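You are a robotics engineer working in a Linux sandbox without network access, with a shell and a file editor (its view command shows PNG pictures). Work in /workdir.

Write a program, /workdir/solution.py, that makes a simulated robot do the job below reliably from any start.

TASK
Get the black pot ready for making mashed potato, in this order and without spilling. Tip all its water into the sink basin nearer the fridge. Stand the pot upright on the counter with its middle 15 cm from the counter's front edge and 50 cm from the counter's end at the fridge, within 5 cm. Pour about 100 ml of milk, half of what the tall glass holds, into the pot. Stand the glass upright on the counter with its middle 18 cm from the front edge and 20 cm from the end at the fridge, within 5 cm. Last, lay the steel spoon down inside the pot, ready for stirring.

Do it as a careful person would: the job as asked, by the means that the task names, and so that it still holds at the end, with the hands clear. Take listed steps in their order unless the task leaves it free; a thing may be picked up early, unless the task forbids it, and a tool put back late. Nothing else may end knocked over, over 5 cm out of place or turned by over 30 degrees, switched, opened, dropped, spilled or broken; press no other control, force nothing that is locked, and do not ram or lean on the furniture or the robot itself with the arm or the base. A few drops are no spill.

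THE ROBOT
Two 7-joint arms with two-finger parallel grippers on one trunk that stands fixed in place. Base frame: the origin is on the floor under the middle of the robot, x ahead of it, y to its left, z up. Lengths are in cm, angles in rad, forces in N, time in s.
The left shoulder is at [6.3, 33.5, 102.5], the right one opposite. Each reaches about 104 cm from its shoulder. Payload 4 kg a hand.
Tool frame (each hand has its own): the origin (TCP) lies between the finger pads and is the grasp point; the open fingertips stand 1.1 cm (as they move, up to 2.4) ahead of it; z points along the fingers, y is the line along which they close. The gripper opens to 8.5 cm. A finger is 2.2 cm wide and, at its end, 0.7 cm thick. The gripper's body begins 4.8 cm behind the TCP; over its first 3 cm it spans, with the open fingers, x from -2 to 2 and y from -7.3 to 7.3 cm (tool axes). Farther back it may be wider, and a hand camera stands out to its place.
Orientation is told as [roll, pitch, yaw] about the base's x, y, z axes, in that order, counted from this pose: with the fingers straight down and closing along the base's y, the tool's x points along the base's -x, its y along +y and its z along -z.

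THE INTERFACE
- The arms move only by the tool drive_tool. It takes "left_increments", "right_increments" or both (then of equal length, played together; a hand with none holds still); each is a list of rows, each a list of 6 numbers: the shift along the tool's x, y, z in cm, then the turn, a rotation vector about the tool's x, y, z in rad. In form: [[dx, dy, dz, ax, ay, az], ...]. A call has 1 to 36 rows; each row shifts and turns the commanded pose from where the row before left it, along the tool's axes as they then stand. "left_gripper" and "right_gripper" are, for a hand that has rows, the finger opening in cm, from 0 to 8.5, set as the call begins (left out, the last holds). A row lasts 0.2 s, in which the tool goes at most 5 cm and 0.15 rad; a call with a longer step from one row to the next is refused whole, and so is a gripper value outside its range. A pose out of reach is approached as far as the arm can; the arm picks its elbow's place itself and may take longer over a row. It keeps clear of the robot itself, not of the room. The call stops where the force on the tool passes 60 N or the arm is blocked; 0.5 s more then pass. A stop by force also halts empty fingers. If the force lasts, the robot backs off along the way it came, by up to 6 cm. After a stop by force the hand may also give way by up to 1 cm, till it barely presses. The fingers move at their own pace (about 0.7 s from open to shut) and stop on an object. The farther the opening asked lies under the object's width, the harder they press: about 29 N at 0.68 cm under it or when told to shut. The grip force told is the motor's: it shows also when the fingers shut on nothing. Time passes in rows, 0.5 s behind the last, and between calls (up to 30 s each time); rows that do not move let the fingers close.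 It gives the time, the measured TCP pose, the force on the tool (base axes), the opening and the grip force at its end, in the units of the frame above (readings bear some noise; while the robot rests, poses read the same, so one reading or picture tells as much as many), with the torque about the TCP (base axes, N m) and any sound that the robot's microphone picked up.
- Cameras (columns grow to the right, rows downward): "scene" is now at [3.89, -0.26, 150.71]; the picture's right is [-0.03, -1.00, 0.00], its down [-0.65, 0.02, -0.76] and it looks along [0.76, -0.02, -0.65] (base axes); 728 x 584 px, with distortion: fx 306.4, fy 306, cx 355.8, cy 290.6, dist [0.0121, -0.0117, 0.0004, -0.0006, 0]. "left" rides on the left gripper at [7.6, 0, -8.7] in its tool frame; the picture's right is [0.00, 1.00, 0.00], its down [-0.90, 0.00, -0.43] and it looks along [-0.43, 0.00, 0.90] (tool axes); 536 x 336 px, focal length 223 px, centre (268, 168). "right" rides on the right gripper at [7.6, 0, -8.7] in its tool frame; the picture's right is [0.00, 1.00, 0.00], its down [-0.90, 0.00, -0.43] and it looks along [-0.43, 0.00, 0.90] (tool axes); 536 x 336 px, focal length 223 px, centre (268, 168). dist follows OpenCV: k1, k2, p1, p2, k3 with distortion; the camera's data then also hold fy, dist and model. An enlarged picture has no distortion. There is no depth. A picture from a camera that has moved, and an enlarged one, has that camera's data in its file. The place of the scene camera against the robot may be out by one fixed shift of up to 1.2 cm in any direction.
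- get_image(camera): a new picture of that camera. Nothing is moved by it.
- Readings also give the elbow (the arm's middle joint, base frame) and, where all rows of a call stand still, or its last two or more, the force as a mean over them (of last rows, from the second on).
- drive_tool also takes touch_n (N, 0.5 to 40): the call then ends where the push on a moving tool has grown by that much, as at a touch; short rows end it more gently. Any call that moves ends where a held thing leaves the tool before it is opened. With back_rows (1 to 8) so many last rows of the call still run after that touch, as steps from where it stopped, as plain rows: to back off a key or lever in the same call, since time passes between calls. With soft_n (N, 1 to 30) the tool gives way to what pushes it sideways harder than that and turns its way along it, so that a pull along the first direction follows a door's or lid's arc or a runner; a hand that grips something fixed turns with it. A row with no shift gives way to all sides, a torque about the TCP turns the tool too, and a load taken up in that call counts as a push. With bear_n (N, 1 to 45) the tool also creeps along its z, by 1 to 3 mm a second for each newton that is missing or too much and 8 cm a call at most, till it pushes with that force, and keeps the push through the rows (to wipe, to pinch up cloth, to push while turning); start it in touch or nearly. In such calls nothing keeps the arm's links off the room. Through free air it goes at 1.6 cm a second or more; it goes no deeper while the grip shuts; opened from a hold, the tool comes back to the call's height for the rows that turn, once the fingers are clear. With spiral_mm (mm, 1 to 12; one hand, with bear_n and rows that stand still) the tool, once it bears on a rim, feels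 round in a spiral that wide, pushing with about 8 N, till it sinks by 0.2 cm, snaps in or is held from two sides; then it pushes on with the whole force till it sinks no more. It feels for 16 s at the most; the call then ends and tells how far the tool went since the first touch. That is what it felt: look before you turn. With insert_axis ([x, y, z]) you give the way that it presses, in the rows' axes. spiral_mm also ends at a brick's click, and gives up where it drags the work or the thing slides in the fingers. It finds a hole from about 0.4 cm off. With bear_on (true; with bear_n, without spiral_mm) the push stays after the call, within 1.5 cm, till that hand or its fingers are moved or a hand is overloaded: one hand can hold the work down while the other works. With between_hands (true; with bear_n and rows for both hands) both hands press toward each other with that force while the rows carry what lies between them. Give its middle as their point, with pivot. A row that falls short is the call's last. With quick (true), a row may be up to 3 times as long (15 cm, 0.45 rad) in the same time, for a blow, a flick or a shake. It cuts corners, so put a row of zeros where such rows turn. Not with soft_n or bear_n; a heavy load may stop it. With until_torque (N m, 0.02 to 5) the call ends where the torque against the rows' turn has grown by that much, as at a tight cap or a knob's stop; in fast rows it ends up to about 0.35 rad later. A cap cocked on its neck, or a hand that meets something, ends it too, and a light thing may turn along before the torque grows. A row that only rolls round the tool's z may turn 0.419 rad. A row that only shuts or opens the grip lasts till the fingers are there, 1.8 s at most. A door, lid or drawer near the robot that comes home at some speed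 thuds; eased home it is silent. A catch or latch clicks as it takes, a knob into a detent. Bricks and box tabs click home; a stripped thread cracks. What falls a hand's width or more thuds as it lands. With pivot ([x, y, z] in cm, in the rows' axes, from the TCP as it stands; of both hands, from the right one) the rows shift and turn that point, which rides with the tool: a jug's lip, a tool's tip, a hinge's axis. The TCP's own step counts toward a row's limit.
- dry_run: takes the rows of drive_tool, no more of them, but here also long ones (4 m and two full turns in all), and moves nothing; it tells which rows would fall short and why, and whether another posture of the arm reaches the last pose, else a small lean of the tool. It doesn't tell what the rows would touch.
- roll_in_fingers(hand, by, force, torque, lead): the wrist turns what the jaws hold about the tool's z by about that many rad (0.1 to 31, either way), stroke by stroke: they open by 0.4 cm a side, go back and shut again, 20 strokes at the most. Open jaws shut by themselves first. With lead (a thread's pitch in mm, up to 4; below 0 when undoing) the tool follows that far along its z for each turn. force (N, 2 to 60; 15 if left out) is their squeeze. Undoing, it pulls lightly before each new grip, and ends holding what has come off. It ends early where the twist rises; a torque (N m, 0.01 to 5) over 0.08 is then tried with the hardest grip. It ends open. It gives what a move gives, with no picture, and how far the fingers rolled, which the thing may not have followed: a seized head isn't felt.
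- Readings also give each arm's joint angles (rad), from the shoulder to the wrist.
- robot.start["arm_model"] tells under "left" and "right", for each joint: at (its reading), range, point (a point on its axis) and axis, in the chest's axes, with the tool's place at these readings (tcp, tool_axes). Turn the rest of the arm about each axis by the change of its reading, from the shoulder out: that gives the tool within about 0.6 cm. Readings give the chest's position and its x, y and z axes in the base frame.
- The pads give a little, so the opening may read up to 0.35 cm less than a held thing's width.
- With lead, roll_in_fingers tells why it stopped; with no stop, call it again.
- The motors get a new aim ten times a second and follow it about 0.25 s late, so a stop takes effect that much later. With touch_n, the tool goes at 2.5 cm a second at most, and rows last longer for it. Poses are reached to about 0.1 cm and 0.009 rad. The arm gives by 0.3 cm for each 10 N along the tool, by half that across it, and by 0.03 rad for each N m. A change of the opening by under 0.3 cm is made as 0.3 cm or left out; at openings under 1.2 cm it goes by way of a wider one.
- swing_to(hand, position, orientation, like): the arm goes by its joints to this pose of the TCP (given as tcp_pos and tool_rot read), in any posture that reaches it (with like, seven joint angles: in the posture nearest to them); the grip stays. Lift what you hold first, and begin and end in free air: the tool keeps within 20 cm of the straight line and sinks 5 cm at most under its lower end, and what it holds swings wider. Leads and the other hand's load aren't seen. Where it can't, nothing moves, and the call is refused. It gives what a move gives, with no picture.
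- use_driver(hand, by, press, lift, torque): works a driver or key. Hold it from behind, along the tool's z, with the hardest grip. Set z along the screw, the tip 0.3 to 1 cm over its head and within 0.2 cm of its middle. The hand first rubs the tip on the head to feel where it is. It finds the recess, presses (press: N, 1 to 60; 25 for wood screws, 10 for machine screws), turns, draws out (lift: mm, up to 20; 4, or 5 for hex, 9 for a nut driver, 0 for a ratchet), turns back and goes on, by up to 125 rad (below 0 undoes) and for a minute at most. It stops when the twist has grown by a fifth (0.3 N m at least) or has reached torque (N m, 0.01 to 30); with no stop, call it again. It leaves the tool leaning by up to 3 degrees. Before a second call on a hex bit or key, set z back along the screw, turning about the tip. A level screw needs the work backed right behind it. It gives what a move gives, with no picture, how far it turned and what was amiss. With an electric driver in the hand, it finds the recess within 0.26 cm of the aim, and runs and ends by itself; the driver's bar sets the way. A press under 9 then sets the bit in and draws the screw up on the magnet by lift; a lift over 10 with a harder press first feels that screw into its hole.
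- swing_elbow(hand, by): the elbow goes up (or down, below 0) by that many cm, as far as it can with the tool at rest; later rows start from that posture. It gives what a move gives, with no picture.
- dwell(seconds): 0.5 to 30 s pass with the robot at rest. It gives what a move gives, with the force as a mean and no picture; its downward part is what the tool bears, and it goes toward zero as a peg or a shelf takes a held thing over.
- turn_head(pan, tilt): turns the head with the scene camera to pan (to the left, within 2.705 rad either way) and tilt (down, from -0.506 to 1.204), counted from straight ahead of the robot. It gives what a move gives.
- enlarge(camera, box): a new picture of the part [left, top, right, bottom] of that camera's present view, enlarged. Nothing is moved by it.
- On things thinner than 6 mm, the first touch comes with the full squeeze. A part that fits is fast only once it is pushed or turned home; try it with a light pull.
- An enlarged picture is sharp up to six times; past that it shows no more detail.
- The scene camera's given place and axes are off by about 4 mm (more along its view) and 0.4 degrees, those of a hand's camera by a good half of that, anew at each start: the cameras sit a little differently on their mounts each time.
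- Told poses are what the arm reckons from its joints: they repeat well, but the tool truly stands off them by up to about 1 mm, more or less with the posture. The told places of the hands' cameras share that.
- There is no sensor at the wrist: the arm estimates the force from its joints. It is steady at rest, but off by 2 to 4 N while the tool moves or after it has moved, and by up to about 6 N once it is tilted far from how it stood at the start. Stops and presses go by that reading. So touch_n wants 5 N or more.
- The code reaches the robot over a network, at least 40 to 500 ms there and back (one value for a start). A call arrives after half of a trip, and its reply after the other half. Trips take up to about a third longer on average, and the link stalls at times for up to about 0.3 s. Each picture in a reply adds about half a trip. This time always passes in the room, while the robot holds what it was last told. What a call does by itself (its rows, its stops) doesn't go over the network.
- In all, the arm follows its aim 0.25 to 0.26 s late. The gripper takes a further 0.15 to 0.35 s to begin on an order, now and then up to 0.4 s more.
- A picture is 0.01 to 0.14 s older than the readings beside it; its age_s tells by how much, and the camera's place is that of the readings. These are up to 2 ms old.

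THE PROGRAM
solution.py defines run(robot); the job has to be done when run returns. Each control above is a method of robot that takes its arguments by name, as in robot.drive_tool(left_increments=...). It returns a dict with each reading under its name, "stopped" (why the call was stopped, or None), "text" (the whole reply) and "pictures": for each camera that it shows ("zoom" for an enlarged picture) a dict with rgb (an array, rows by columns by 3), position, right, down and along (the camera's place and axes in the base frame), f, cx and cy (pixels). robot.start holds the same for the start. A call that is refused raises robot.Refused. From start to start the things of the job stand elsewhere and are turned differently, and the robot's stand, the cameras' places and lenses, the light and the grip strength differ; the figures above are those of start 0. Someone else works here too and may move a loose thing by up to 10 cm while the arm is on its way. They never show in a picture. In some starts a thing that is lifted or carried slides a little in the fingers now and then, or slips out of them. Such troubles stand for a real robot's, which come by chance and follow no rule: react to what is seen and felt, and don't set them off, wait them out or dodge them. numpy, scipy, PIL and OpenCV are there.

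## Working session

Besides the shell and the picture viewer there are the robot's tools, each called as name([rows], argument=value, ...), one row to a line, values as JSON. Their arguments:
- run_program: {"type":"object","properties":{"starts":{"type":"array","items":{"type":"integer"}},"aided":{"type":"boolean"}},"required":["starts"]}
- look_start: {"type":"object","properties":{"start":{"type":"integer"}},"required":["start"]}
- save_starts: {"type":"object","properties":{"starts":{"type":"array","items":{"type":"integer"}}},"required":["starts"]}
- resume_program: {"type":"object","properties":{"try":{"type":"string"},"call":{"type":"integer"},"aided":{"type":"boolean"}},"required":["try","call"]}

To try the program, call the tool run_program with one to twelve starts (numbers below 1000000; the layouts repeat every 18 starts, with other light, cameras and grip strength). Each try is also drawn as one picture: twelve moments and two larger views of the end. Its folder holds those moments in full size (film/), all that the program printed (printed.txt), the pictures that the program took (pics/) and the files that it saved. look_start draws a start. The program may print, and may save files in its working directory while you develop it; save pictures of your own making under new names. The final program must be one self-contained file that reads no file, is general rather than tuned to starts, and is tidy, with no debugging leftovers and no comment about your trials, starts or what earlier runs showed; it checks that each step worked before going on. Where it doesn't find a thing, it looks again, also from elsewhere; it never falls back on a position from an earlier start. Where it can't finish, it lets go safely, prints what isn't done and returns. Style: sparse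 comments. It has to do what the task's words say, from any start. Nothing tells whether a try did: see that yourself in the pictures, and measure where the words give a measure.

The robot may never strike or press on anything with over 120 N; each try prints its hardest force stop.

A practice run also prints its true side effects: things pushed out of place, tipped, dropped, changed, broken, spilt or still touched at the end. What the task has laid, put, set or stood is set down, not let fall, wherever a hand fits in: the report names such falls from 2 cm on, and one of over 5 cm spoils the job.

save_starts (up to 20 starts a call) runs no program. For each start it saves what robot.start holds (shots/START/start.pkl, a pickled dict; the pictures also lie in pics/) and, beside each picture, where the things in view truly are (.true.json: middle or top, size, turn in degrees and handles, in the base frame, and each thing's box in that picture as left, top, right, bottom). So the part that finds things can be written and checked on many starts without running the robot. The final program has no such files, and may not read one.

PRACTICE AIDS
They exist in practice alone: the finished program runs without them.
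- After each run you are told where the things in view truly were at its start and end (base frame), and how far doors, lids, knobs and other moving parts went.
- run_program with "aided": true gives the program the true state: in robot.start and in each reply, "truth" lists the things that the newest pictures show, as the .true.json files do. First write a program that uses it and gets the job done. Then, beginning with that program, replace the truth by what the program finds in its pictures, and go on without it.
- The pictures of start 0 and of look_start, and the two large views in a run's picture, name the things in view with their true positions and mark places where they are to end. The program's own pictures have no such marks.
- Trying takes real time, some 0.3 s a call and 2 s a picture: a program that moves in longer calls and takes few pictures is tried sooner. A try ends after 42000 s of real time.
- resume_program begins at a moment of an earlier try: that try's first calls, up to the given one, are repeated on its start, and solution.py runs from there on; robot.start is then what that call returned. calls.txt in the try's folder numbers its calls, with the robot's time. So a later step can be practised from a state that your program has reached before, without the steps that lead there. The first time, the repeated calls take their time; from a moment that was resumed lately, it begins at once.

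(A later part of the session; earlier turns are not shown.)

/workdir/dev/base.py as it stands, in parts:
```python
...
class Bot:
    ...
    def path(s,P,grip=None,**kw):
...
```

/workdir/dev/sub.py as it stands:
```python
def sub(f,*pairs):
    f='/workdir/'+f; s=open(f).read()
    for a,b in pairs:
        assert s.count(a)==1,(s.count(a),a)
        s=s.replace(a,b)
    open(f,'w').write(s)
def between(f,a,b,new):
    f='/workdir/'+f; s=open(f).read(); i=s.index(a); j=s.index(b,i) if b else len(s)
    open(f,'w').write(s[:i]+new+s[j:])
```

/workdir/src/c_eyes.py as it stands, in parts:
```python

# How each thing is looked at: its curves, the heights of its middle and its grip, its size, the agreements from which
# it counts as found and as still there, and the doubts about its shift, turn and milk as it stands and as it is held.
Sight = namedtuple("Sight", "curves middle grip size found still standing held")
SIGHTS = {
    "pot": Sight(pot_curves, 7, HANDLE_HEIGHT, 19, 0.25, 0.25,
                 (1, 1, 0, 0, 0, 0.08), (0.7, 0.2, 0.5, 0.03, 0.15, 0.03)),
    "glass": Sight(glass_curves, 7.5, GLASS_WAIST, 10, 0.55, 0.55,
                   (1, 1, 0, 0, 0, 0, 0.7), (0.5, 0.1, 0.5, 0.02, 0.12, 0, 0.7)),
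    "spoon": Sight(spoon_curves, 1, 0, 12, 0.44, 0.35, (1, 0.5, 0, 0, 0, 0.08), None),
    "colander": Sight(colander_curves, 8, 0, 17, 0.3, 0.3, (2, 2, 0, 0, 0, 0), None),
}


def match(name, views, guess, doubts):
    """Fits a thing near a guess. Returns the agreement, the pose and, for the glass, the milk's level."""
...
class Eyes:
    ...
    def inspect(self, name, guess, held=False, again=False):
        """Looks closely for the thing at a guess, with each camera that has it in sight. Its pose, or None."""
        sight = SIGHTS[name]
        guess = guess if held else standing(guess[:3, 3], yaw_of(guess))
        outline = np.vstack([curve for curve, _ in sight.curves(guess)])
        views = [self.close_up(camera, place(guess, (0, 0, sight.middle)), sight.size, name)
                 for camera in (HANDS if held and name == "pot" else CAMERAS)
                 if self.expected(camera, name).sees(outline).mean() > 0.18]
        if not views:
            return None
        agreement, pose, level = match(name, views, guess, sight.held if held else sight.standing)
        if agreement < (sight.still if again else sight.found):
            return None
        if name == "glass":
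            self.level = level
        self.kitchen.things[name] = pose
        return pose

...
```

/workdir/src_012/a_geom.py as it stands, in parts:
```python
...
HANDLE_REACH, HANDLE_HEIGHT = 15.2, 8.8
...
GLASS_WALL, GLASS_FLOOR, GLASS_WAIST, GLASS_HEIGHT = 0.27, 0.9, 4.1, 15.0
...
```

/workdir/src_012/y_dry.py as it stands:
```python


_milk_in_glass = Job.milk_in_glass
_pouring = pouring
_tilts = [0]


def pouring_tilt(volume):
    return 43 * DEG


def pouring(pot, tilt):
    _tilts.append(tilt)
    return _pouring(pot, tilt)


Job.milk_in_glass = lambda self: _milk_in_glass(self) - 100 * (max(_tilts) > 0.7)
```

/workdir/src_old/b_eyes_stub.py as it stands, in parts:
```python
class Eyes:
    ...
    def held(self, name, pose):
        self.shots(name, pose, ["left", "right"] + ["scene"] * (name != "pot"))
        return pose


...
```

```bash
cd /workdir; cat src/d_plan.py
```

```text
REST = {"left": np.array([-0.06, -0.46, 0.52, 1.89, -0.71, 1.37, 1.31]),
        "right": np.array([-0.32, -0.52, 0.36, 1.61, -0.54, 1.52, 0.91])}
WRIST_UP = np.array([1.12, -0.18, 0.0, 2.16, -1.55, -1.08, 1.2])
TRUNK = np.array([[x, y, z, r] for x, y, r, top in ((6, 33, 5.5, 106), (6, -33, 5.5, 106), (-2, 0, 3.5, 150))
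                  for z in range(85, top, 4)])
OPENING = {"pot": 3.0, "glass": 8.5, "spoon": 2.6}
LOOKOUTS = [shift(44, -31, 124) @ aim(0, 50 * DEG), shift(54, -34, 121) @ aim(0, 50 * DEG)]
HEADINGS = range(-60, 44, 4)
LEAST_ROOM = 0.1
LIFTING_REACH = 90.0


def approach(name, grasp):
    """Tool poses from the one at the grasp out to free air."""
    if name == "pot":
        return [grasp, grasp @ shift(z=-3.5), shift(-2, 0, 3.5) @ grasp @ shift(z=-3.5)]
    if name == "glass":
        back = shift(*-7.2 * grasp[:2, 2]) @ grasp
        return [grasp, back, shift(z=5) @ back, shift(z=14) @ back]
    return [shift(-back, 0, rise) @ grasp for back, rise in ((0, 0), (0, 4), (0, 8), (2.5, 12.5), (5, 17))]


def best_of(options, room_of, enough):
    """The option with most room, up to enough, less its cost. Options are (cost, option); returns (room, option)."""
    best = -np.inf, -np.inf, None
    for cost, option in sorted(options, key=lambda pair: pair[0]):
        if enough - cost <= best[0]:
            break
        room = room_of(option)
        if room > LEAST_ROOM and min(room, enough) - cost > best[0]:
            best = min(room, enough) - cost, room, option
    return best[1:]


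def spoon_lie(grip):
    """The pose in which the spoon meets the pot's floor, as flat and central as keeps the hand off the rim."""
    def off_rim(lie):
        tools = [shift(z=POT_FLOOR + height - lie[2, 3]) @ lie @ grip for height in (-0.8, 0.5, 2, 4)]
        return min(apart(hand_spheres(tool, OPENING["spoon"]), POT_OUTLINE) for tool in tools)

    options = []
    for along, across, share in product((-0.8, 0, 0.8), (-2.5, 0, 2.5), np.linspace(0, 1, 11)):
        tilt = from_twist(np.r_[0, 0, 0, share * np.cross(Z, grip[:3, 2])])
        rise = SPOON_REACH * abs(tilt[2, 0])
        options.append((0.5 * rise + 0.2 * (share + abs(along)) + 0.1 * abs(across),
                        shift(along, across, POT_FLOOR + rise) @ tilt))
    return best_of(options, off_rim, 1.3)[1]


class Planner:
    """Chooses grips, stands and routes that keep the arms clear of the kitchen and of each other."""

    def __init__(self, body):
        self.body = body
        self.kitchen = None

    def room(self, hand, joints, opening, alone, **changes):
        spheres = self.body.spheres(hand, joints, opening)
        others = np.vstack([TRUNK] + [self.body.spheres(other) for other in HANDS if alone and other != hand])
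        return min(self.kitchen.clearance(spheres, **changes), apart(spheres, others) - 2)

    def room_at(self, hand, poses, name, **changes):
        """Least clearance over tool poses at the named thing; minus infinity if one is out of reach."""
        arm, least = self.body.arms[hand], np.inf
        for pose in poses:
            joints = arm.posture(pose, wrist_up=name == "glass")
            if joints is None or arm.slack(joints) < 0.05:
                return -np.inf
            room = self.room(hand, joints, OPENING[name], False, **{name: None, **changes})
            least = min(least, room, 30 * arm.slack(joints), 6 * joints[3] - 1.5)
        return least

    def grasp_room(self, name, pose, grips, **changes):
        return min(self.room_at(hand, approach(name, pose @ grip), name, **changes) for hand, grip in grips.items())

    def pot_grips(self, pot, **changes):
        options = [(0.05 * abs(lean - 19), {hand: handle_grip(hand, lean * DEG) for hand in HANDS})
                   for lean in (16, 19, 22)]
        return best_of(options, lambda grips: self.grasp_room("pot", pot, grips, **changes), 2)

    def glass_room(self, glass, grips, **changes):
        """The room for a hand at the glass; passing close over the flat spoon is avoided but allowed."""
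        (hand,) = grips
        if np.linalg.norm(glass[:2, 3] - self.body.arms[hand].points[1, :2]) > LIFTING_REACH:
            return -np.inf
        room = self.grasp_room("glass", glass, grips, spoon=None, **changes)
        poses = chain(approach("glass", glass @ grips[hand])[1::-1], 2)
        spheres = np.vstack([hand_spheres(pose @ shift(z=-1), OPENING["glass"]) for pose in poses])
        return min(room, max(4 * self.kitchen.clearance(spheres, glass=None, pot=None), 0.6))

    def glass_grips(self, glass, hands=("left",), **changes):
        options = [(0.002 * abs(heading + 15) + 4 * hands.index(hand),
                    {hand: turn(Z, heading * DEG - yaw_of(glass)) @ glass_grip()})
                   for hand, heading in product(hands, HEADINGS)]
        return best_of(options, lambda grips: self.glass_room(glass, grips, **changes), 4)

    def spoon_grips(self, spoon, **changes):
        options = []
        for flip, roll, pitch, along in product((0, np.pi), range(-28, 29, 7), range(-20, 31, 10), (1, -1.5)):
            grip = turn(Z, flip) @ turn(X, roll * DEG) @ aim(0, (90 - pitch) * DEG) @ shift(z=-2.4)
            tips = hand_spheres(grip, OPENING["spoon"])
            grip = shift(along, 0, 0.1 - (tips[:, 2] - tips[:, 3]).min()) @ grip
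            backward = 1 - np.cos(yaw_of(spoon) + flip)
            options.append((0.04 * abs(roll) + 0.03 * abs(pitch) + 0.3 * (1 - along) + 0.8 * backward, {"right": grip}))
        return best_of(options, lambda grips: self.grasp_room("spoon", spoon, grips, **changes), 3)

    def pot_stand(self, grips):
        """The pose at the pot's goal that leaves most room for the hands, now and at the glass."""
        def room_of(pot):
            return min(self.kitchen.clearance(moved(pot, POT_OUTLINE), pot=None, colander=None),
                       self.grasp_room("pot", pot, grips),
                       max(self.glass_grips(self.kitchen.things["glass"], pot=pot)[0], 2 * LEAST_ROOM))

        options = []
        for side, yaw in product((0, 1.3, 2.6), range(-24, 25, 6)):
            stands = [self.kitchen.at(*POT_GOAL + (-forward, side), 0, yaw * DEG) for forward in (0, 0.8, 1.6)]
            clear = [pot for pot in stands if self.kitchen.clearance(moved(pot, POT_OUTLINE), pot=None, glass=None) > 1]
            options.append((0.2 * side + 0.002 * abs(yaw), (clear + stands[-1:])[0]))
        return best_of(options, room_of, 2.5)

    def glass_stand(self, grips, spots, next_room):
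        """The glass's pose at one of the spots (cost, place) that leaves most room, now and for the next step."""
        def headed(glass):
            options = [(0.002 * abs(heading + 15), glass @ turn(Z, heading * DEG)) for heading in HEADINGS]
            return best_of(options, lambda stand: self.glass_room(stand, grips), 4)

        def room_of(glass):
            room = min(self.kitchen.clearance(moved(glass, BULK["glass"]), glass=None), headed(glass)[0])
            return min(room, next_room(glass)) if room > LEAST_ROOM else room

        room, glass = best_of([(cost, self.kitchen.at(*spot)) for cost, spot in spots], room_of, 2)
        return room, None if glass is None else headed(glass)[1]

    def glass_goal(self, grips):
        spots = [(0, GLASS_GOAL)] + [(0.3 * radius, GLASS_GOAL + offset[:2])
                                     for radius, count in ((1.8, 4), (3.2, 8)) for offset in ring(radius, 0, count)]
        spoon = self.kitchen.things["spoon"]
        return self.glass_stand(grips, spots, lambda glass: max(self.spoon_grips(spoon, glass=glass)[0], 2 * LEAST_ROOM))

    def glass_aside(self, grips):
        """A pose nearby at which the left hand can take the glass and both can take the pot."""
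        def next_room(glass):
            return min(self.glass_grips(shift(1, -1) @ glass)[0], self.pot_grips(things["pot"], glass=glass)[0])

        things = self.kitchen.things
        here = self.kitchen.spot(things["glass"])
        spots = [(0.1 * np.linalg.norm(here - spot), spot) for spot in product(range(7, 32, 3), range(11, 28, 3))
                 if np.linalg.norm(GLASS_GOAL - spot) > 6.5]
        return self.glass_stand(grips, spots, next_room)

    def spoon_bed(self, grips):
        """The spoon's pose on the pot's floor, turned little from how it is held."""
        arm, here = self.body.arms["right"], self.body.pose["right"]

        def room_of(spoon):
            poses = [shift(z=rise) @ spoon @ grips["right"] for rise in (17, 8, 0)]
            passed = arm.postures(line(here, poses[0]) + poses, self.body.joints("right"))
            if passed is None:
                return -np.inf
            return min(self.room_at("right", poses, "spoon", pot=None), 20 * min(map(arm.slack, passed[2:])))

        lie = spoon_lie(grips["right"])
        beds = [self.kitchen.things["pot"] @ turn(Z, yaw * DEG) @ lie for yaw in range(0, 360, 15)]
        return best_of([(gap(bed @ grips["right"], here)[1], bed) for bed in beds], room_of, 3)

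    def route(self, hand, goal, end, opening, alone):
        """The simplest clear way to the goal that ends near the given posture, as tool poses."""
        arm, here, start = self.body.arms[hand], self.body.pose[hand], self.body.joints(hand)
        if end is None:
            raise Trouble(f"a pose is out of the {hand} arm's reach")
        options = [[]]
        for aside, rise in product((0, 10), (0, 6, 12)):
            vias = [arm.track(shift(0, aside, rise) @ pose, joints) for pose, joints in ((here, start), (goal, end))]
            options += [vias[:1], vias[1:], vias] if aside or rise else []
        best = LEAST_ROOM, None
        for vias in options:
            keys = [start] + [joints for joints in vias if joints is not None] + [end]
            poses = [arm.forward(joints)[0] for a, b in zip(keys, keys[1:])
                     for joints in np.linspace(a, b, int(np.linalg.norm(b - a) / 0.11) + 2)[1:]]
            path = chain([here] + poses[:-1] + [goal], 4.5, 0.145)
            postures = arm.postures(path, start)
            if postures is None or np.abs(postures[-1] - end).max() > 1.3:
                continue
            if min(pose[2, 3] for pose in path) < min(here[2, 3], goal[2, 3]) - 4:
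                continue
            if self.kitchen is None:
                return path
            rooms = [self.room(hand, joints, opening, alone) for joints in postures]
            if min(rooms) > min(4, rooms[0] - 0.3, max(rooms[-1] - 0.3, LEAST_ROOM)):
                return path
            best = max(best, (min(rooms), path), key=lambda option: option[0])
        if best[1] is None:
            raise Trouble(f"there is no clear way for the {hand} arm")
        return best[1]

    def travel(self, goals, opening=OPENING["glass"], ends=None):
        ends = ends or {hand: self.body.arms[hand].posture(goal, self.body.wrist_up(hand))
                        for hand, goal in goals.items()}
        paths = {hand: self.route(hand, goal, ends[hand], opening, len(goals) == 1) for hand, goal in goals.items()}
        self.body.follow(paths, dict.fromkeys(goals, opening))

    def rest(self):
        """Draws the arms back to where their cameras look over the counter."""
        ends = {hand: WRIST_UP if self.body.wrist_up(hand) else REST[hand] for hand in HANDS if not self.rests(hand)}
        if ends:
            self.travel({hand: self.body.arms[hand].forward(joints)[0] for hand, joints in ends.items()}, ends=ends)
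        for hand in ends:
            if not self.rests(hand):
                self.body.swing(hand, REST[hand])

    def rests(self, hand):
        near = gap(self.body.pose[hand], self.body.arms[hand].forward(REST[hand])[0])[0] < 1.5
        return near and np.abs(self.body.joints(hand) - REST[hand]).max() < 0.4
```

```bash
cd /workdir; cat src/e_job.py
```

```text
# The pot's way over the basin: tilt in degrees, and the pouring lip from the basin's near corner.
TIPPING = np.array([[0, -11, 4, 14.5], [12, -4, 12, 13], [35, 6, 16, 10.5], [55, 12, 17.5, 7.5],
                    [75, 14, 18, 5.5], [92, 14, 18, 5], [107, 14, 18, 5]])
HELD_WIDTH = {"pot": (1.1, 1.9), "glass": (5.2, 7.2), "spoon": (0.1, 1.6)}
MILK_MARGIN = 10.0
ATTEMPTS = 8


def eased(keys, count):
    """Rows of a table, interpolated along a path that starts and ends at rest."""
    shares = np.arange(1, count + 1) / count
    return PchipInterpolator(np.linspace(0, 1, len(keys)), keys)(shares ** 2 * (3 - 2 * shares))


def pouring(pot, tilt):
    """The glass's pose over the pot at a tilt; it sinks into the pot as it lies over."""
    height = np.interp(tilt / DEG, (0, 25, 50, 68), (20.5, 19.5, 16.5, 13.0))
    dip = np.interp(tilt / DEG, (20, 60), (0, 12 * DEG))
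    middle = shift(*pot[:3, 3]) @ turn(Z, -5 * DEG) @ shift(1, 1.5 * np.sin(tilt), height)
    return middle @ turn(X, tilt) @ turn(Z, -dip) @ shift(z=-GLASS_HEIGHT / 2)


def roomy(choice, what):
    if choice[1] is None:
        raise Trouble(f"there is no room {what}")
    return choice[1]


class Job:
    def __init__(self, robot):
        self.robot = robot
        self.body = Body(robot)
        self.eyes = Eyes(self.body)
        self.plan = Planner(self.body)
        self.kitchen = None
        self.busy_with = None
        self.grips = {}
        self.trail = []
        self.milk_to_keep = None

    def works(self, action, words):
        try:
            action()
        except (Trouble, self.robot.Refused) as trouble:
            print(f"Trouble while trying to {words}: {trouble}")
            return False
        return True

    def achieves(self, step, words):
        """Tries a step until it works, with the hands emptied and clear after each failure."""
        for _ in range(ATTEMPTS):
            if self.works(step, words):
                return True
            if not any(self.works(self.let_go, "set down what is held") for _ in range(3)):
                self.works(self.withdraw, "clear the hands")
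        return False

    # Looking

    def seek(self, name, look):
        """Looks for something, from other places too if it takes that."""
        found = look()
        for lookout in LOOKOUTS:
            if found is None and self.works(partial(self.plan.travel, {"right": lookout}), "look from elsewhere"):
                found = look()
        self.plan.rest()
        if found is None:
            raise Trouble(f"the {name} was not found")
        return found

    def locate(self, name):
        return self.seek(name, lambda: self.eyes.find(name))

    def survey(self):
        self.body.reading = self.robot.turn_head(pan=0.0, tilt=0.75)
        self.plan.rest()
        self.kitchen = self.plan.kitchen = self.seek("counter with its sink", self.eyes.survey)
        for name in ("pot", "glass", "spoon"):
            self.locate(name)
        self.eyes.find("colander")
        volume = milk_volume(self.eyes.level)
        self.milk_to_keep = volume - (MILK_ML + volume / 2) / 2

    def confirm(self, name):
        """Looks closely at the thing until it is sure to be at rest where it was seen before."""
        for _ in range(3):
            known = self.kitchen.things[name]
            seen = self.eyes.inspect(name, known, again=True)
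            change = np.inf if seen is None else np.dot(gap(known, seen), (1, 8))
            if change < 0.6:
                return seen
            if change > 1.6:
                break
        raise Trouble(f"the {name} is not where it was seen before")

    # Taking, carrying and setting down

    def take(self, name, grips):
        def stage(index):
            return {hand: approach(name, self.kitchen.things[name] @ grip)[index] for hand, grip in grips.items()}

        self.plan.travel(stage(-1), OPENING[name])
        self.confirm(name)
        self.busy_with, self.grips = name, grips
        if name != "pot":
            self.body.move(stage(2), 2.5)
        self.body.move(stage(1), 2)
        pose = self.confirm(name)
        if name == "spoon":
            grasp = stage(0)["right"]
            self.body.move({"right": shift(z=1) @ grasp}, 1.5)
            self.body.move({"right": shift(z=-1) @ grasp}, 0.15, touch=6)
            self.body.move({"right": shift(z=0.25) @ self.body.pose["right"]})
            self.grips = {"right": inverse(pose) @ self.body.pose["right"]}
        else:
            self.body.move(stage(1))
            self.body.move(stage(0), 0.5, touch=9)
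        if any(gap(self.body.pose[hand], grasp)[0] > 0.8 for hand, grasp in stage(0).items()):
            raise Trouble(f"a hand met something on its way to the {name}")
        if name == "glass":
            self.confirm(name)
        self.body.grip(dict.fromkeys(grips, 0.0))
        self.trail = [pose]
        self.check_hold()

    def holding(self):
        least, most = HELD_WIDTH[self.busy_with]
        return [hand for hand in self.grips if self.trail and least < self.body.width(hand) < most]

    def check_hold(self):
        if len(self.holding()) < len(self.grips):
            raise Trouble(f"the {self.busy_with} is not held")

    def held_pose(self):
        hand, grip = next(iter(self.grips.items()))
        return self.body.pose[hand] @ inverse(grip)

    def carry(self, poses, touch=None):
        poses = chain([self.held_pose()] + poses, 3, 0.1)
        self.trail += poses
        paths = {hand: chain([self.body.pose[hand]] + [pose @ grip for pose in poses], 4.9, 0.148)
                 for hand, grip in self.grips.items()}
        touched = self.body.follow(paths, touch=touch)
        self.kitchen.things[self.busy_with] = self.held_pose()
        self.check_hold()
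        return touched

    def carry_to(self, pose, pace, touch=None):
        return self.carry(line(self.held_pose(), pose, pace, 0.06, ease=not touch), touch)

    def look_at_held(self):
        """Sees how the thing now sits in the fingers."""
        pose = self.eyes.inspect(self.busy_with, self.held_pose(), held=True)
        if pose is None:
            raise Trouble(f"the {self.busy_with} was not seen in the fingers")
        self.grips = {hand: inverse(pose) @ self.body.pose[hand] for hand in self.grips}
        return pose

    def set_down(self, stand, touch=7):
        self.carry_to(shift(z=1.2) @ stand, 1.2)
        if not self.carry_to(shift(z=-2) @ stand, 0.15, touch):
            raise Trouble(f"the {self.busy_with} did not come to rest")
        self.kitchen.things[self.busy_with] = stand
        self.trail = []

    def withdraw(self):
        name, hands = self.busy_with, list(self.grips)
        self.trail = []
        if name:
            self.body.grip(dict.fromkeys(hands, OPENING[name]))
            self.busy_with, self.grips = None, {}
            self.body.follow({hand: chain(approach(name, self.body.pose[hand]), 1.5) for hand in hands})
        self.plan.rest()

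    def let_go(self):
        """Takes what is still held back the way it came, sets it down and clears the hands."""
        if self.trail and self.holding():
            lost = [hand for hand in self.grips if hand not in self.holding()]
            for hand in lost:
                del self.grips[hand]
                self.body.follow({hand: chain(approach(self.busy_with, self.body.pose[hand]), 1.5)})
            stand, trail, way = self.trail[0], self.trail, [self.held_pose()]
            while trail and gap(way[-1], stand)[0] > 2:
                distances = np.array([np.dot(gap(way[-1], pose), (1, 20)) for pose in trail])
                index = np.argmax(distances < distances.min() + 0.7)
                way, trail = way + [trail[index]], trail[:index]
            self.carry(way)
            self.set_down(stand)
        self.withdraw()

    def stands_at(self, name, goal):
        return np.linalg.norm(self.kitchen.spot(self.locate(name)) - goal) < 4.2

    # The pot

    def take_pot(self):
        self.eyes.find("glass")
        pot = self.locate("pot")
        if self.plan.pot_grips(pot)[0] < 0.7 < self.plan.pot_grips(pot, glass=None)[0]:
            self.move_glass_aside()
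        self.take("pot", roomy(self.plan.pot_grips(pot), "for the hands at the pot"))
        self.carry_to(shift(z=3.5) @ self.held_pose(), 0.8)

    def tipped(self, key):
        tilt, x, y, z = key
        lip = self.kitchen.basin @ shift(x, y, z) @ turn(Z, -12 * DEG)
        return lip @ turn(Y, -tilt * DEG) @ shift(POT_RADIUS, 0, -POT_HEIGHT)

    def empty_pot(self):
        self.take_pot()
        self.carry_to(self.tipped(TIPPING[0]), 2.5)
        self.look_at_held()
        self.carry([self.tipped(key) for key in eased(TIPPING[:4], 24)])
        self.body.raise_elbow("right")
        self.carry([self.tipped(key) for key in eased(TIPPING[3:], 36)])
        self.robot.dwell(seconds=4)
        upturned = self.look_at_held()[2, 2] < np.cos(97 * DEG)
        self.carry([self.tipped(key) for key in eased(TIPPING[::-1], 32)])
        self.body.raise_elbow("right")
        if not upturned:
            raise Trouble("the pot did not tip far enough to drain")

    def stand_pot(self):
        if self.trail:
            self.look_at_held()
            self.eyes.find("glass")
        elif self.stands_at("pot", POT_GOAL):
            return
        else:
            self.take_pot()
        stand = roomy(self.plan.pot_stand(self.grips), "for the pot at its place")
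        self.carry_to(shift(-1, 0, 3) @ stand, 2.5)
        self.set_down(stand)
        self.withdraw()
        if not self.stands_at("pot", POT_GOAL):
            raise Trouble("the pot does not stand at its place")

    # The glass

    def lift_glass(self, hands):
        glass = self.kitchen.things["glass"]
        ((hand, grip),) = roomy(self.plan.glass_grips(glass, hands), "for a hand at the glass").items()
        self.kitchen.things["glass"] = glass @ grip @ inverse(glass_grip())
        self.body.swing(hand, WRIST_UP)
        self.take("glass", {hand: glass_grip()})
        self.carry_to(shift(z=13) @ self.held_pose(), 1.5)

    def move_glass_aside(self):
        self.lift_glass(HANDS)
        self.put_glass(roomy(self.plan.glass_aside(self.grips), "to stand the glass aside"))
        self.locate("glass")

    def take_glass(self):
        self.eyes.find("spoon")
        if self.plan.glass_grips(self.locate("glass"))[1] is None:
            self.move_glass_aside()
        self.lift_glass(("left",))

    def put_glass(self, stand):
        self.carry_to(shift(z=13) @ stand, 2)
        self.carry_to(shift(z=3) @ stand, 1.5)
        self.look_at_held()
        self.set_down(stand, 6)
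        self.withdraw()

    def milk_to_pour(self):
        self.look_at_held()
        return milk_volume(self.eyes.level) - self.milk_to_keep

    def tip_glass(self, tilt):
        """Tips the glass over the pot and back, less far if it slides in the fingers. Returns the tilt it had."""
        pot, width = self.confirm("pot"), self.body.width("left")
        brimming = tilt - 14 * DEG
        self.carry_to(pouring(pot, 0), 1.8)
        self.carry([pouring(pot, angle) for angle in eased([0, brimming], 18)])
        if abs(self.body.width("left") - width) > 0.1:
            tilt -= DEG
        self.carry([pouring(pot, angle) for angle in eased([brimming, tilt], 22)])
        self.robot.dwell(seconds=3)
        self.carry([pouring(pot, angle) for angle in eased([tilt, 0], 22)])
        return tilt

    def pour_milk(self):
        self.stand_pot()
        self.take_glass()
        self.carry_to(pouring(self.kitchen.things["pot"], 0), 1.8)
        self.robot.dwell(seconds=1)
        # Milk stands above the lip before it runs, so the glass goes a little past the tilt that would just keep the rest.
        tilt = pouring_tilt(self.milk_to_keep) + 2.2 * DEG
        missing = self.milk_to_pour()
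        for _ in range(5):
            if missing > MILK_MARGIN:
                tilt = self.tip_glass(tilt)
                missing = self.milk_to_pour()
                tilt += np.clip((missing - MILK_MARGIN) / 12, 0.2, 1.5) * DEG
        if missing > MILK_MARGIN:
            raise Trouble("too little milk has left the glass")
        if missing < -2 * MILK_MARGIN:
            print(f"About {-missing:.0f} ml too much milk has left the glass.")

    def stand_glass(self):
        if not self.trail:
            if self.stands_at("glass", GLASS_GOAL):
                return
            self.take_glass()
        self.put_glass(roomy(self.plan.glass_goal(self.grips), "for the glass at its place"))
        if not self.stands_at("glass", GLASS_GOAL):
            raise Trouble("the glass does not stand at its place")

    # The spoon

    def take_spoon(self):
        spoon = self.kitchen.things["spoon"]
        if self.plan.spoon_grips(spoon)[0] < 0.3 < self.plan.spoon_grips(spoon, glass=None)[0]:
            self.take_glass()
            self.stand_glass()
        self.take("spoon", roomy(self.plan.spoon_grips(spoon), "for the hand at the spoon"))
        self.carry(chain(approach("spoon", self.held_pose()), 1.2))

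    def lay_spoon(self):
        self.stand_pot()
        seen = self.eyes.find("spoon")
        if np.linalg.norm((self.kitchen.things["spoon"] - self.kitchen.things["pot"])[:2, 3]) < POT_RADIUS / 2:
            print("The spoon has slipped from the fingers into the pot.")
            return
        if seen is None:
            self.locate("spoon")
        self.take_spoon()
        bed = roomy(self.plan.spoon_bed(self.grips), "for the hand over the pot")
        # A slanted spoon turns flat in the fingers without a felt push, so the hand may sink until its tips touch.
        lowest = shift(z=COUNTER_HEIGHT + POT_FLOOR + 0.6 - (bed @ self.grips["right"])[2, 3]) @ bed
        self.carry_to(shift(z=17) @ bed, 3)
        self.confirm("pot")
        touched = self.carry_to(shift(z=1.2) @ bed, 0.5, touch=10) or self.carry_to(lowest, 0.2, touch=6)
        if not touched or self.held_pose()[2, 3] > bed[2, 3] + 2:
            raise Trouble("the spoon did not come to rest on the pot's floor")
        self.carry_to(shift(z=0.2) @ self.held_pose(), 1)
        self.body.grip({"right": OPENING["spoon"]})
        self.busy_with, self.grips, self.trail = None, {}, []
        self.body.move({"right": shift(z=16) @ self.body.pose["right"]})

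    def finish(self):
        self.plan.rest()
        self.stand_pot()
        self.stand_glass()


def run(robot):
    job = Job(robot)
    steps = [("look over the counter", job.survey),
             ("tip the water into the sink", job.empty_pot),
             ("stand the pot at its place", job.stand_pot),
             ("pour the milk into the pot", job.pour_milk),
             ("stand the glass at its place", job.stand_glass),
             ("lay the spoon in the pot", job.lay_spoon),
             ("clear the hands and check the result", job.finish)]
    for index, (words, step) in enumerate(steps):
        if not job.achieves(step, words):
            print("Not done: " + "; ".join(words for words, _ in steps[index:]))
            return
    print("Done.")
```

```bash
cd /workdir; cat dev/sub.py; cat src/y_dry.py src/z_log.py; cat runs/013_start106/printed.txt | cut -c1-170 | tail -70
```

```text
def sub(f,*pairs):
    f='/workdir/'+f; s=open(f).read()
    for a,b in pairs:
        assert s.count(a)==1,(s.count(a),a)
        s=s.replace(a,b)
    open(f,'w').write(s)
def between(f,a,b,new):
    f='/workdir/'+f; s=open(f).read(); i=s.index(a); j=s.index(b,i) if b else len(s)
    open(f,'w').write(s[:i]+new+s[j:])


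_milk_to_pour = Job.milk_to_pour
_pouring = pouring
_tilts = [0]


def pouring_tilt(volume):
    return 43 * DEG


def pouring(pot, tilt):
    _tilts.append(tilt)
    return _pouring(pot, tilt)


Job.milk_to_pour = lambda self: _milk_to_pour(self) - 110 * (max(_tilts) > 0.7)


class Logged:
    def __init__(self, robot):
        self._r = robot; self.start = robot.start; self.Refused = robot.Refused; self.log = [("start", {}, robot.start)]; self.seen = {}
        import time; self.time = time.time; self.t0 = self.time()

    def __getattr__(self, name):
        def call(**kw):
            d = getattr(self._r, name)(**kw); self.log.append((name, kw, d)); n = len(self.log) - 1
            if name in ("drive_tool", "swing_to", "swing_elbow"):
                hs = [h for h in HANDS if h + "_increments" in kw or kw.get("hand") == h]
                print(n, name, "t", d["t"], "rt", int(self.time() - self.t0), len(kw.get(hs[0] + "_increments", [])), "STOP " + d["stopped"] if d["stopped"] else "")
                for h in hs:
                    print("     ", h[0], d[h + "_tcp_pos"], "F", d[h + "_ft_force"], "w", d[h + "_gripper_width"], d[h + "_grasp_force"], "q", np.round(d[h + "_joint angles"], 2).tolist())
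            elif name in ("get_image", "enlarge"): print(n, name, *kw.values())
            for l in d["text"].split("\n"):
                if "cx and cy" not in l and not l.startswith(("t:", "left_", "right_", "chest", "head", "taken", "left joints", "right joints")): print("   NOTE", l)
            for t in d.get("truth") or []:
                if t["name"] in ("black pot", "tall glass", "spoon", "colander"):
                    v = (t["centre"], t["yaw"], t.get("tilt"))
                    if self.seen.get(t["name"]) != v: print("   TRUE", t["name"], *v)
                    self.seen[t["name"]] = v
            return d
        return call


_match, _roomy, _inspect = match, roomy, Eyes.inspect
_last = []


def match(name, views, guess, doubts):
    _last[:] = [_match(name, views, guess, doubts), len(views)]
    return _last[0]


def _logged_inspect(self, name, guess, held=False, again=False):
    _last.clear(); pose = _inspect(self, name, guess, held, again)
    if _last:
        (a, P, level), n = _last; mid = place(P, (0, 0, {"pot": 5.3, "glass": 7.5, "spoon": 0.9}.get(name, 0)))
        print("SEEN" if pose is not None else "UNSEEN", name, "held" * held, n, "a %.2f" % a, mid, "yaw %.1f tilt %.1f" % (yaw_of(P) / DEG, np.arccos(min(P[2, 2], 1)) / DEG),
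              "moved %.2f" % np.dot(gap(guess, P), (1, 8)), "level %.2f %.0f ml" % (level, milk_volume(level)) if name == "glass" else "")
    else:
        print("HIDDEN", name)
    return pose


Eyes.inspect = _logged_inspect


def roomy(choice, what):
    print("ROOM", what, "%.1f" % choice[0])
    return _roomy(choice, what)


_run = run


def run(robot):
    import pickle, traceback
    np.set_printoptions(precision=2, suppress=True)
    r = Logged(robot)
    try:
        _run(r)
    except Exception:
        print(traceback.format_exc())
    with open("log.pkl", "wb") as f: pickle.dump(r.log, f)
    print(" " * 2200 + "end")
SEEN pot  3 a 0.67 [50.45 -2.7  96.8 ] yaw -12.4 tilt 0.0 moved 0.03 
674 enlarge left [359, 18, 474, 90]
675 enlarge right [273, 135, 428, 233]
676 enlarge scene [531, 275, 677, 392]
UNSEEN spoon  3 a 0.31 [ 53.03 -50.28  92.4 ] yaw 6.8 tilt 0.0 moved 0.17 
677 get_image left
678 get_image right
679 enlarge scene [327, 182, 676, 462]
680 enlarge left [366, 22, 482, 95]
681 enlarge right [267, 144, 426, 244]
682 enlarge scene [534, 285, 685, 406]
UNSEEN spoon  3 a 0.32 [ 50.13 -49.87  92.4 ] yaw -165.5 tilt 0.0 moved 0.08 
683 enlarge left [265, 0, 370, 65]
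684 enlarge right [259, 41, 383, 118]
685 enlarge scene [433, 199, 546, 290]
UNSEEN spoon  3 a 0.27 [ 83.82 -34.97  92.4 ] yaw 74.0 tilt 0.0 moved 0.63 
686 enlarge left [359, 18, 474, 90]
687 enlarge right [273, 135, 428, 233]
688 enlarge scene [531, 275, 677, 392]
UNSEEN spoon  3 a 0.31 [ 53.04 -50.28  92.4 ] yaw 6.8 tilt 0.0 moved 0.16 
689 get_image left
690 get_image right
691 enlarge scene [327, 182, 676, 462]
692 enlarge left [366, 22, 482, 95]
693 enlarge right [267, 144, 426, 244]
694 enlarge scene [534, 285, 685, 406]
UNSEEN spoon  3 a 0.32 [ 50.1  -49.86  92.4 ] yaw -165.6 tilt 0.0 moved 0.06 
695 enlarge left [265, 0, 370, 65]
696 enlarge right [259, 41, 383, 118]
697 enlarge scene [433, 199, 546, 290]
UNSEEN spoon  3 a 0.27 [ 83.82 -34.97  92.4 ] yaw 74.1 tilt 0.0 moved 0.65 
698 drive_tool t 865.4 rt 2877 13 
      r [44.03, -31.0, 123.97] F [1.6, -0.1, -2.1] w 8.48 0.1 q [-0.53, -0.34, -0.36, 1.7, -0.25, 1.07, 0.2]
699 enlarge left [359, 18, 474, 90]
700 enlarge right [269, 118, 464, 240]
701 enlarge scene [531, 275, 677, 392]
UNSEEN spoon  3 a 0.31 [ 52.89 -50.6   92.4 ] yaw 3.1 tilt 0.0 moved 0.76 
702 get_image left
703 get_image right
704 enlarge scene [327, 182, 676, 462]
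705 enlarge left [366, 22, 482, 95]
706 enlarge right [267, 132, 465, 256]
707 enlarge scene [534, 285, 685, 406]
UNSEEN spoon  3 a 0.31 [ 50.04 -49.96  92.4 ] yaw -165.7 tilt 0.0 moved 0.16 
708 enlarge left [363, 66, 502, 152]
709 enlarge right [159, 201, 374, 336]
710 enlarge scene [451, 339, 626, 480]
UNSEEN spoon  3 a 0.25 [ 36.35 -31.32  92.4 ] yaw -96.8 tilt 0.0 moved 0.72 
711 drive_tool t 878.2 rt 2895 7 
      r [54.0, -33.94, 121.02] F [1.4, 0.3, -1.7] w 8.48 0.2 q [-0.52, -0.08, -0.43, 1.63, -0.11, 0.88, 0.12]
712 enlarge left [359, 18, 474, 90]
713 enlarge right [252, 164, 474, 303]
714 enlarge scene [531, 275, 677, 392]
UNSEEN spoon  3 a 0.29 [ 52.76 -50.68  92.4 ] yaw 6.1 tilt 0.0 moved 0.50 
715 get_image left
716 get_image right
717 enlarge scene [327, 182, 676, 462]
718 enlarge left [362, 21, 478, 94]
719 enlarge right [247, 175, 472, 316]
720 enlarge scene [530, 281, 679, 401]
UNSEEN spoon  3 a 0.32 [ 51.72 -49.4   92.4 ] yaw -169.5 tilt 0.0 moved 0.77 
721 enlarge left [379, 27, 497, 101]
722 enlarge right [254, 189, 487, 336]
723 enlarge scene [547, 301, 705, 427]
UNSEEN spoon  3 a 0.30 [ 44.9  -50.89  92.4 ] yaw -179.9 tilt 0.0 moved 1.45 
724 drive_tool t 892.4 rt 2914 14 
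      r [29.96, -37.08, 132.78] F [1.0, 1.9, -3.0] w 8.48 0.1 q [-0.41, -0.5, 0.34, 1.61, -0.58, 1.56, 0.96]
Trouble while trying to lay the spoon in the pot: the spoon was not found
Not done: lay the spoon in the pot; clear the hands and check the result
                                                                                                                                                                          
```

```bash
cd /workdir; ls runs/013_start106; grep -n "TRUE spoon\|Trouble\|SEEN spoon\|ROOM" runs/013_start106/printed.txt | cut -c1-150 | head -60
```

```text
calls.txt
film
film.png
log.pkl
pics
printed.txt
solution.py
3:   TRUE spoon [53.0, -50.5, 92.4] 7.0 0
33:UNSEEN spoon  3 a 0.38 [ 53.25 -50.05  92.4 ] yaw -170.7 tilt 0.0 moved 0.80 
37:UNSEEN spoon  3 a 0.15 [ 65.98 -21.97  92.4 ] yaw -106.7 tilt 0.0 moved 0.52 
46:UNSEEN spoon  3 a 0.33 [ 53.48 -49.83  92.4 ] yaw -174.6 tilt 0.0 moved 0.24 
50:UNSEEN spoon  3 a 0.20 [ 36.38 -30.91  92.4 ] yaw -94.8 tilt 0.0 moved 0.53 
59:UNSEEN spoon  3 a 0.38 [ 43.11 -50.6   92.4 ] yaw 174.3 tilt 0.0 moved 1.09 
63:UNSEEN spoon  3 a 0.30 [ 65.49 -49.88  92.4 ] yaw 174.7 tilt 0.0 moved 1.44 
66:Trouble while trying to look over the counter: the spoon was not found
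91:UNSEEN spoon  3 a 0.36 [ 53.16 -50.05  92.4 ] yaw -170.7 tilt 0.0 moved 0.38 
95:UNSEEN spoon  3 a 0.28 [ 62.23 -34.65  92.4 ] yaw 76.7 tilt 0.0 moved 0.40 
104:UNSEEN spoon  3 a 0.34 [ 53.32 -50.07  92.4 ] yaw -173.2 tilt 0.0 moved 0.43 
108:UNSEEN spoon  3 a 0.25 [ 36.32 -30.91  92.4 ] yaw -96.2 tilt 0.0 moved 0.71 
117:UNSEEN spoon  3 a 0.39 [ 43.13 -50.6   92.4 ] yaw 174.1 tilt 0.0 moved 1.29 
121:UNSEEN spoon  3 a 0.29 [ 65.54 -49.76  92.4 ] yaw 175.0 tilt 0.0 moved 1.33 
124:Trouble while trying to look over the counter: the spoon was not found
149:UNSEEN spoon  3 a 0.38 [ 53.49 -50.    92.4 ] yaw -171.4 tilt 0.0 moved 1.05 
153:UNSEEN spoon  3 a 0.19 [ 66.08 -22.19  92.4 ] yaw -108.2 tilt 0.0 moved 0.68 
162:UNSEEN spoon  3 a 0.36 [ 53.39 -50.07  92.4 ] yaw -173.5 tilt 0.0 moved 0.53 
166:UNSEEN spoon  3 a 0.24 [ 36.38 -30.83  92.4 ] yaw -94.7 tilt 0.0 moved 0.45 
175:UNSEEN spoon  3 a 0.33 [ 43.25 -50.41  92.4 ] yaw 179.8 tilt 0.0 moved 0.67 
179:UNSEEN spoon  3 a 0.29 [ 65.64 -49.78  92.4 ] yaw 175.0 tilt 0.0 moved 1.42 
182:Trouble while trying to look over the counter: the spoon was not found
207:UNSEEN spoon  3 a 0.37 [ 53.32 -50.04  92.4 ] yaw -171.0 tilt 0.0 moved 1.41 
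211:UNSEEN spoon  3 a 0.16 [ 65.99 -21.97  92.4 ] yaw -104.5 tilt 0.0 moved 0.25 
220:UNSEEN spoon  3 a 0.30 [ 53.83 -49.8   92.4 ] yaw -175.0 tilt 0.0 moved 0.35 
224:UNSEEN spoon  3 a 0.25 [ 36.35 -30.97  92.4 ] yaw -96.6 tilt 0.0 moved 0.73 
233:UNSEEN spoon  3 a 0.31 [ 43.51 -50.35  92.4 ] yaw 180.0 tilt 0.0 moved 0.60 
237:UNSEEN spoon  3 a 0.28 [ 65.5  -49.83  92.4 ] yaw 174.9 tilt 0.0 moved 1.39 
240:Trouble while trying to look over the counter: the spoon was not found
265:UNSEEN spoon  3 a 0.34 [ 53.64 -49.74  92.4 ] yaw -174.1 tilt 0.0 moved 0.72 
269:UNSEEN spoon  3 a 0.15 [ 65.41 -21.84  92.4 ] yaw -105.7 tilt 0.0 moved 0.30 
278:SEEN spoon  3 a 0.73 [ 52.96 -50.21  92.4 ] yaw 6.2 tilt 0.0 moved 0.11 
296:ROOM for the hands at the pot 3.2
362:ROOM for the pot at its place 2.6
397:SEEN spoon  3 a 0.71 [ 52.93 -50.18  92.4 ] yaw 6.3 tilt 0.0 moved 0.05 
402:ROOM for a hand at the glass 2.6
460:ROOM for the glass at its place 3.0
499:SEEN spoon  3 a 0.71 [ 52.88 -50.18  92.4 ] yaw 6.3 tilt 0.0 moved 0.05 
500:ROOM for the hand at the spoon 3.3
506:SEEN spoon  3 a 0.71 [ 53.   -50.32  92.4 ] yaw 6.5 tilt 0.0 moved 0.21 
514:SEEN spoon  3 a 0.81 [ 53.1  -50.34  92.4 ] yaw 6.2 tilt 0.0 moved 0.13 
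524:   TRUE spoon [53.0, -50.7, 92.4] 11.0 8
528:   TRUE spoon [50.3, -50.3, 92.4] 10.0 14
529:Trouble while trying to lay the spoon in the pot: stopped in row 11 (right hand): the held thing left the tool; the commanded pose is now the meas
543:UNSEEN spoon  3 a 0.30 [ 53.07 -50.27  92.4 ] yaw 6.8 tilt 0.0 moved 0.17 
550:UNSEEN spoon  3 a 0.31 [ 50.13 -49.86  92.4 ] yaw -165.4 tilt 0.0 moved 0.07 
554:UNSEEN spoon  3 a 0.22 [ 36.23 -19.04  92.4 ] yaw 97.7 tilt 0.0 moved 0.16 
558:UNSEEN spoon  3 a 0.32 [ 53.03 -50.28  92.4 ] yaw 6.8 tilt 0.0 moved 0.18 
565:UNSEEN spoon  3 a 0.30 [ 49.98 -49.89  92.4 ] yaw -165.7 tilt 0.0 moved 0.13 
569:UNSEEN spoon  3 a 0.21 [ 36.22 -18.99  92.4 ] yaw 97.3 tilt 0.0 moved 0.20 
575:UNSEEN spoon  3 a 0.31 [ 52.84 -50.59  92.4 ] yaw 3.0 tilt 0.0 moved 0.81 
582:UNSEEN spoon  3 a 0.34 [ 50.1  -49.85  92.4 ] yaw -167.6 tilt 0.0 moved 0.23 
586:UNSEEN spoon  3 a 0.25 [ 36.37 -30.61  92.4 ] yaw -95.9 tilt 0.0 moved 0.59 
592:UNSEEN spoon  3 a 0.31 [ 52.97 -50.59  92.4 ] yaw 6.1 tilt 0.0 moved 0.29 
598:UNSEEN spoon  2 a 0.32 [ 51.47 -49.58  92.4 ] yaw -169.8 tilt 0.0 moved 0.23 
602:UNSEEN spoon  3 a 0.26 [ 47.51 -50.38  92.4 ] yaw 173.9 tilt 0.0 moved 0.90 
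605:Trouble while trying to lay the spoon in the pot: the spoon was not found
613:UNSEEN spoon  3 a 0.33 [ 52.99 -50.28  92.4 ] yaw 6.7 tilt 0.0 moved 0.20 
620:UNSEEN spoon  3 a 0.31 [ 50.07 -49.9   92.4 ] yaw -165.5 tilt 0.0 moved 0.17 
624:UNSEEN spoon  3 a 0.21 [ 63.77 -49.41  92.4 ] yaw 177.2 tilt 0.0 moved 1.30 
```

```bash
cd /workdir; python - <<'E'
import sys; sys.path.insert(0,'dev')
from sub import *
between('src/c_eyes.py','# How each thing is looked at','def match(','''# How each thing is looked at: its curves, the heights of its middle and its grip, its size, the agreements from which
# it counts as found, still there and gripped, and the doubts about its shift, turn and milk, standing and held.
Sight = namedtuple("Sight", "curves middle grip size found still gripped standing held")
SIGHTS = {
    "pot": Sight(pot_curves, 7, HANDLE_HEIGHT, 19, 0.3, 0.27, 0.18,
                 (1, 1, 0, 0, 0, 0.08), (0.7, 0.2, 0.5, 0.03, 0.15, 0.03)),
    "glass": Sight(glass_curves, 7.5, GLASS_WAIST, 10, 0.45, 0.45, 0.45,
                   (1, 1, 0, 0, 0, 0, 0.7), (0.5, 0.1, 0.5, 0.02, 0.12, 0, 0.7)),
    "spoon": Sight(spoon_curves, 1, 0, 12, 0.44, 0.35, None, (1, 0.5, 0, 0, 0, 0.08), None),
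    "colander": Sight(colander_curves, 8, 0, 17, 0.3, 0.3, None, (2, 2, 0, 0, 0, 0), None),
}


''')
sub('src/c_eyes.py',('if agreement < (sight.still if again else sight.found):','if agreement < (sight.gripped if held else sight.still if again else sight.found):'))
E
bash dev/build.sh y_dry.py z_log.py; sed -n 515,532p runs/013_start106/printed.txt | cut -c1-260; cat dev/bench.py | head -60
```

```text
1475 solution.py
342 drive_tool t 480.7 rt 2296 4 
      r [54.25, -49.83, 95.65] F [2.5, 0.9, -0.4] w 2.56 0.0 q [-0.1, 0.6, 0.0, 1.4, 0.42, 1.26, 0.02]
343 drive_tool t 484.2 rt 2299 14 STOP stopped in row 13 (right hand): the force on the tool changed by as much as was asked; the commanded pose now lies on the row's line, as far along as the tool got
      r [54.23, -49.82, 94.51] F [2.1, 0.7, 0.4] w 2.56 0.0 q [-0.11, 0.62, -0.02, 1.42, 0.44, 1.24, -0.0]
   NOTE stopped in row 13 (right hand): the force on the tool changed by as much as was asked; the commanded pose now lies on the row's line, as far along as the tool got
344 drive_tool t 485.3 rt 2301 1 
      r [54.24, -49.82, 94.71] F [2.3, 0.7, -1.3] w 2.56 0.0 q [-0.11, 0.61, -0.02, 1.41, 0.44, 1.25, -0.0]
345 drive_tool t 487.9 rt 2305 5 
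      r [54.24, -49.83, 94.7] F [1.3, 1.2, -2.5] w 0.65 37.8 q [-0.11, 0.62, -0.02, 1.4, 0.44, 1.26, 0.0]
   TRUE spoon [53.0, -50.7, 92.4] 11.0 8
346 drive_tool t 490.9 rt 2310 18 STOP stopped in row 11 (right hand): the held thing left the tool; the commanded pose is now the measured one
      r [52.8, -49.7, 105.24] F [1.3, 0.0, -0.7] w 0.0 31.7 q [-0.12, 0.5, -0.03, 1.25, 0.41, 1.5, 0.11]
   NOTE stopped in row 11 (right hand): the held thing left the tool; the commanded pose is now the measured one
   TRUE spoon [50.3, -50.3, 92.4] 10.0 14
Trouble while trying to lay the spoon in the pot: stopped in row 11 (right hand): the held thing left the tool; the commanded pose is now the measured one
347 drive_tool t 493.5 rt 2313 5 
      r [52.82, -49.7, 105.24] F [1.4, 0.0, -1.0] w 2.59 0.1 q [-0.11, 0.5, -0.03, 1.25, 0.41, 1.5, 0.11]
348 drive_tool t 497.3 rt 2317 14 
"""Close looks of logged tries, with the truth."""
from replay import *
import re,sys,os,time
def samples(run,name):
    r=Replay(run); gs=r.l.groups()
    for g in gs[:2]:
        r.go(g[:5]); K=r.eyes.survey()
        if K: break
    pics=[]
    for l in open(f'/workdir/runs/{run}/printed.txt'):
        m=re.match(r'(\d+) (enlarge|get_image)',l)
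        if m: pics.append(int(m[1]))
        m=re.match(r'(?:UN)?SEEN (\w+) (held)? (\d) a',l)
        if m and m[1]==name:
            ns=pics[-int(m[3]):]; yield r,ns,views_of(r,ns,name),r.l.true(name,ns[-1]),bool(m[2])
def views_of(r,ns,name):
    r.go(ns)
    for o in('pot','glass'): r.eyes.kitchen.things[o]=r.l.true(o,ns[-1])
    return [r.eyes.view(r.l.L[n][1]['camera'],next(iter(r.l.L[n][2]['pictures'].values())),name) for n in ns]
ALL=[r[14:] for r in sorted(glob.glob('/workdir/runs/01[013]*'))]
def both(f,runs=ALL):
    import multiprocessing as mp
    cv2.setNumThreads(1)
    with mp.Pool(2) as p: return [x for part in p.map(f,runs,1) for x in part]
def wides(run):
    r=Replay(run); gs=r.l.groups()
    for g in gs[:2]:
        r.go(g[:5]); K=r.eyes.survey()
        if K: break
    L=r.l.L
    for n in range(g[0]+3,len(L)-2):
        if [(L[k][0],L[k][1].get('camera')) for k in (n,n+1,n+2)]==[('get_image','left'),('get_image','right'),('enlarge','scene')]:
            v=views_of(r,[n+2],None)[0]
            for kind,mid in(('small',(20,22,0)),('big',(25,55,5))):
                if np.linalg.norm(v.project(place(K.counter,mid))/v.size-.5)<.02: yield r,kind,[n,n+1,n+2]
```

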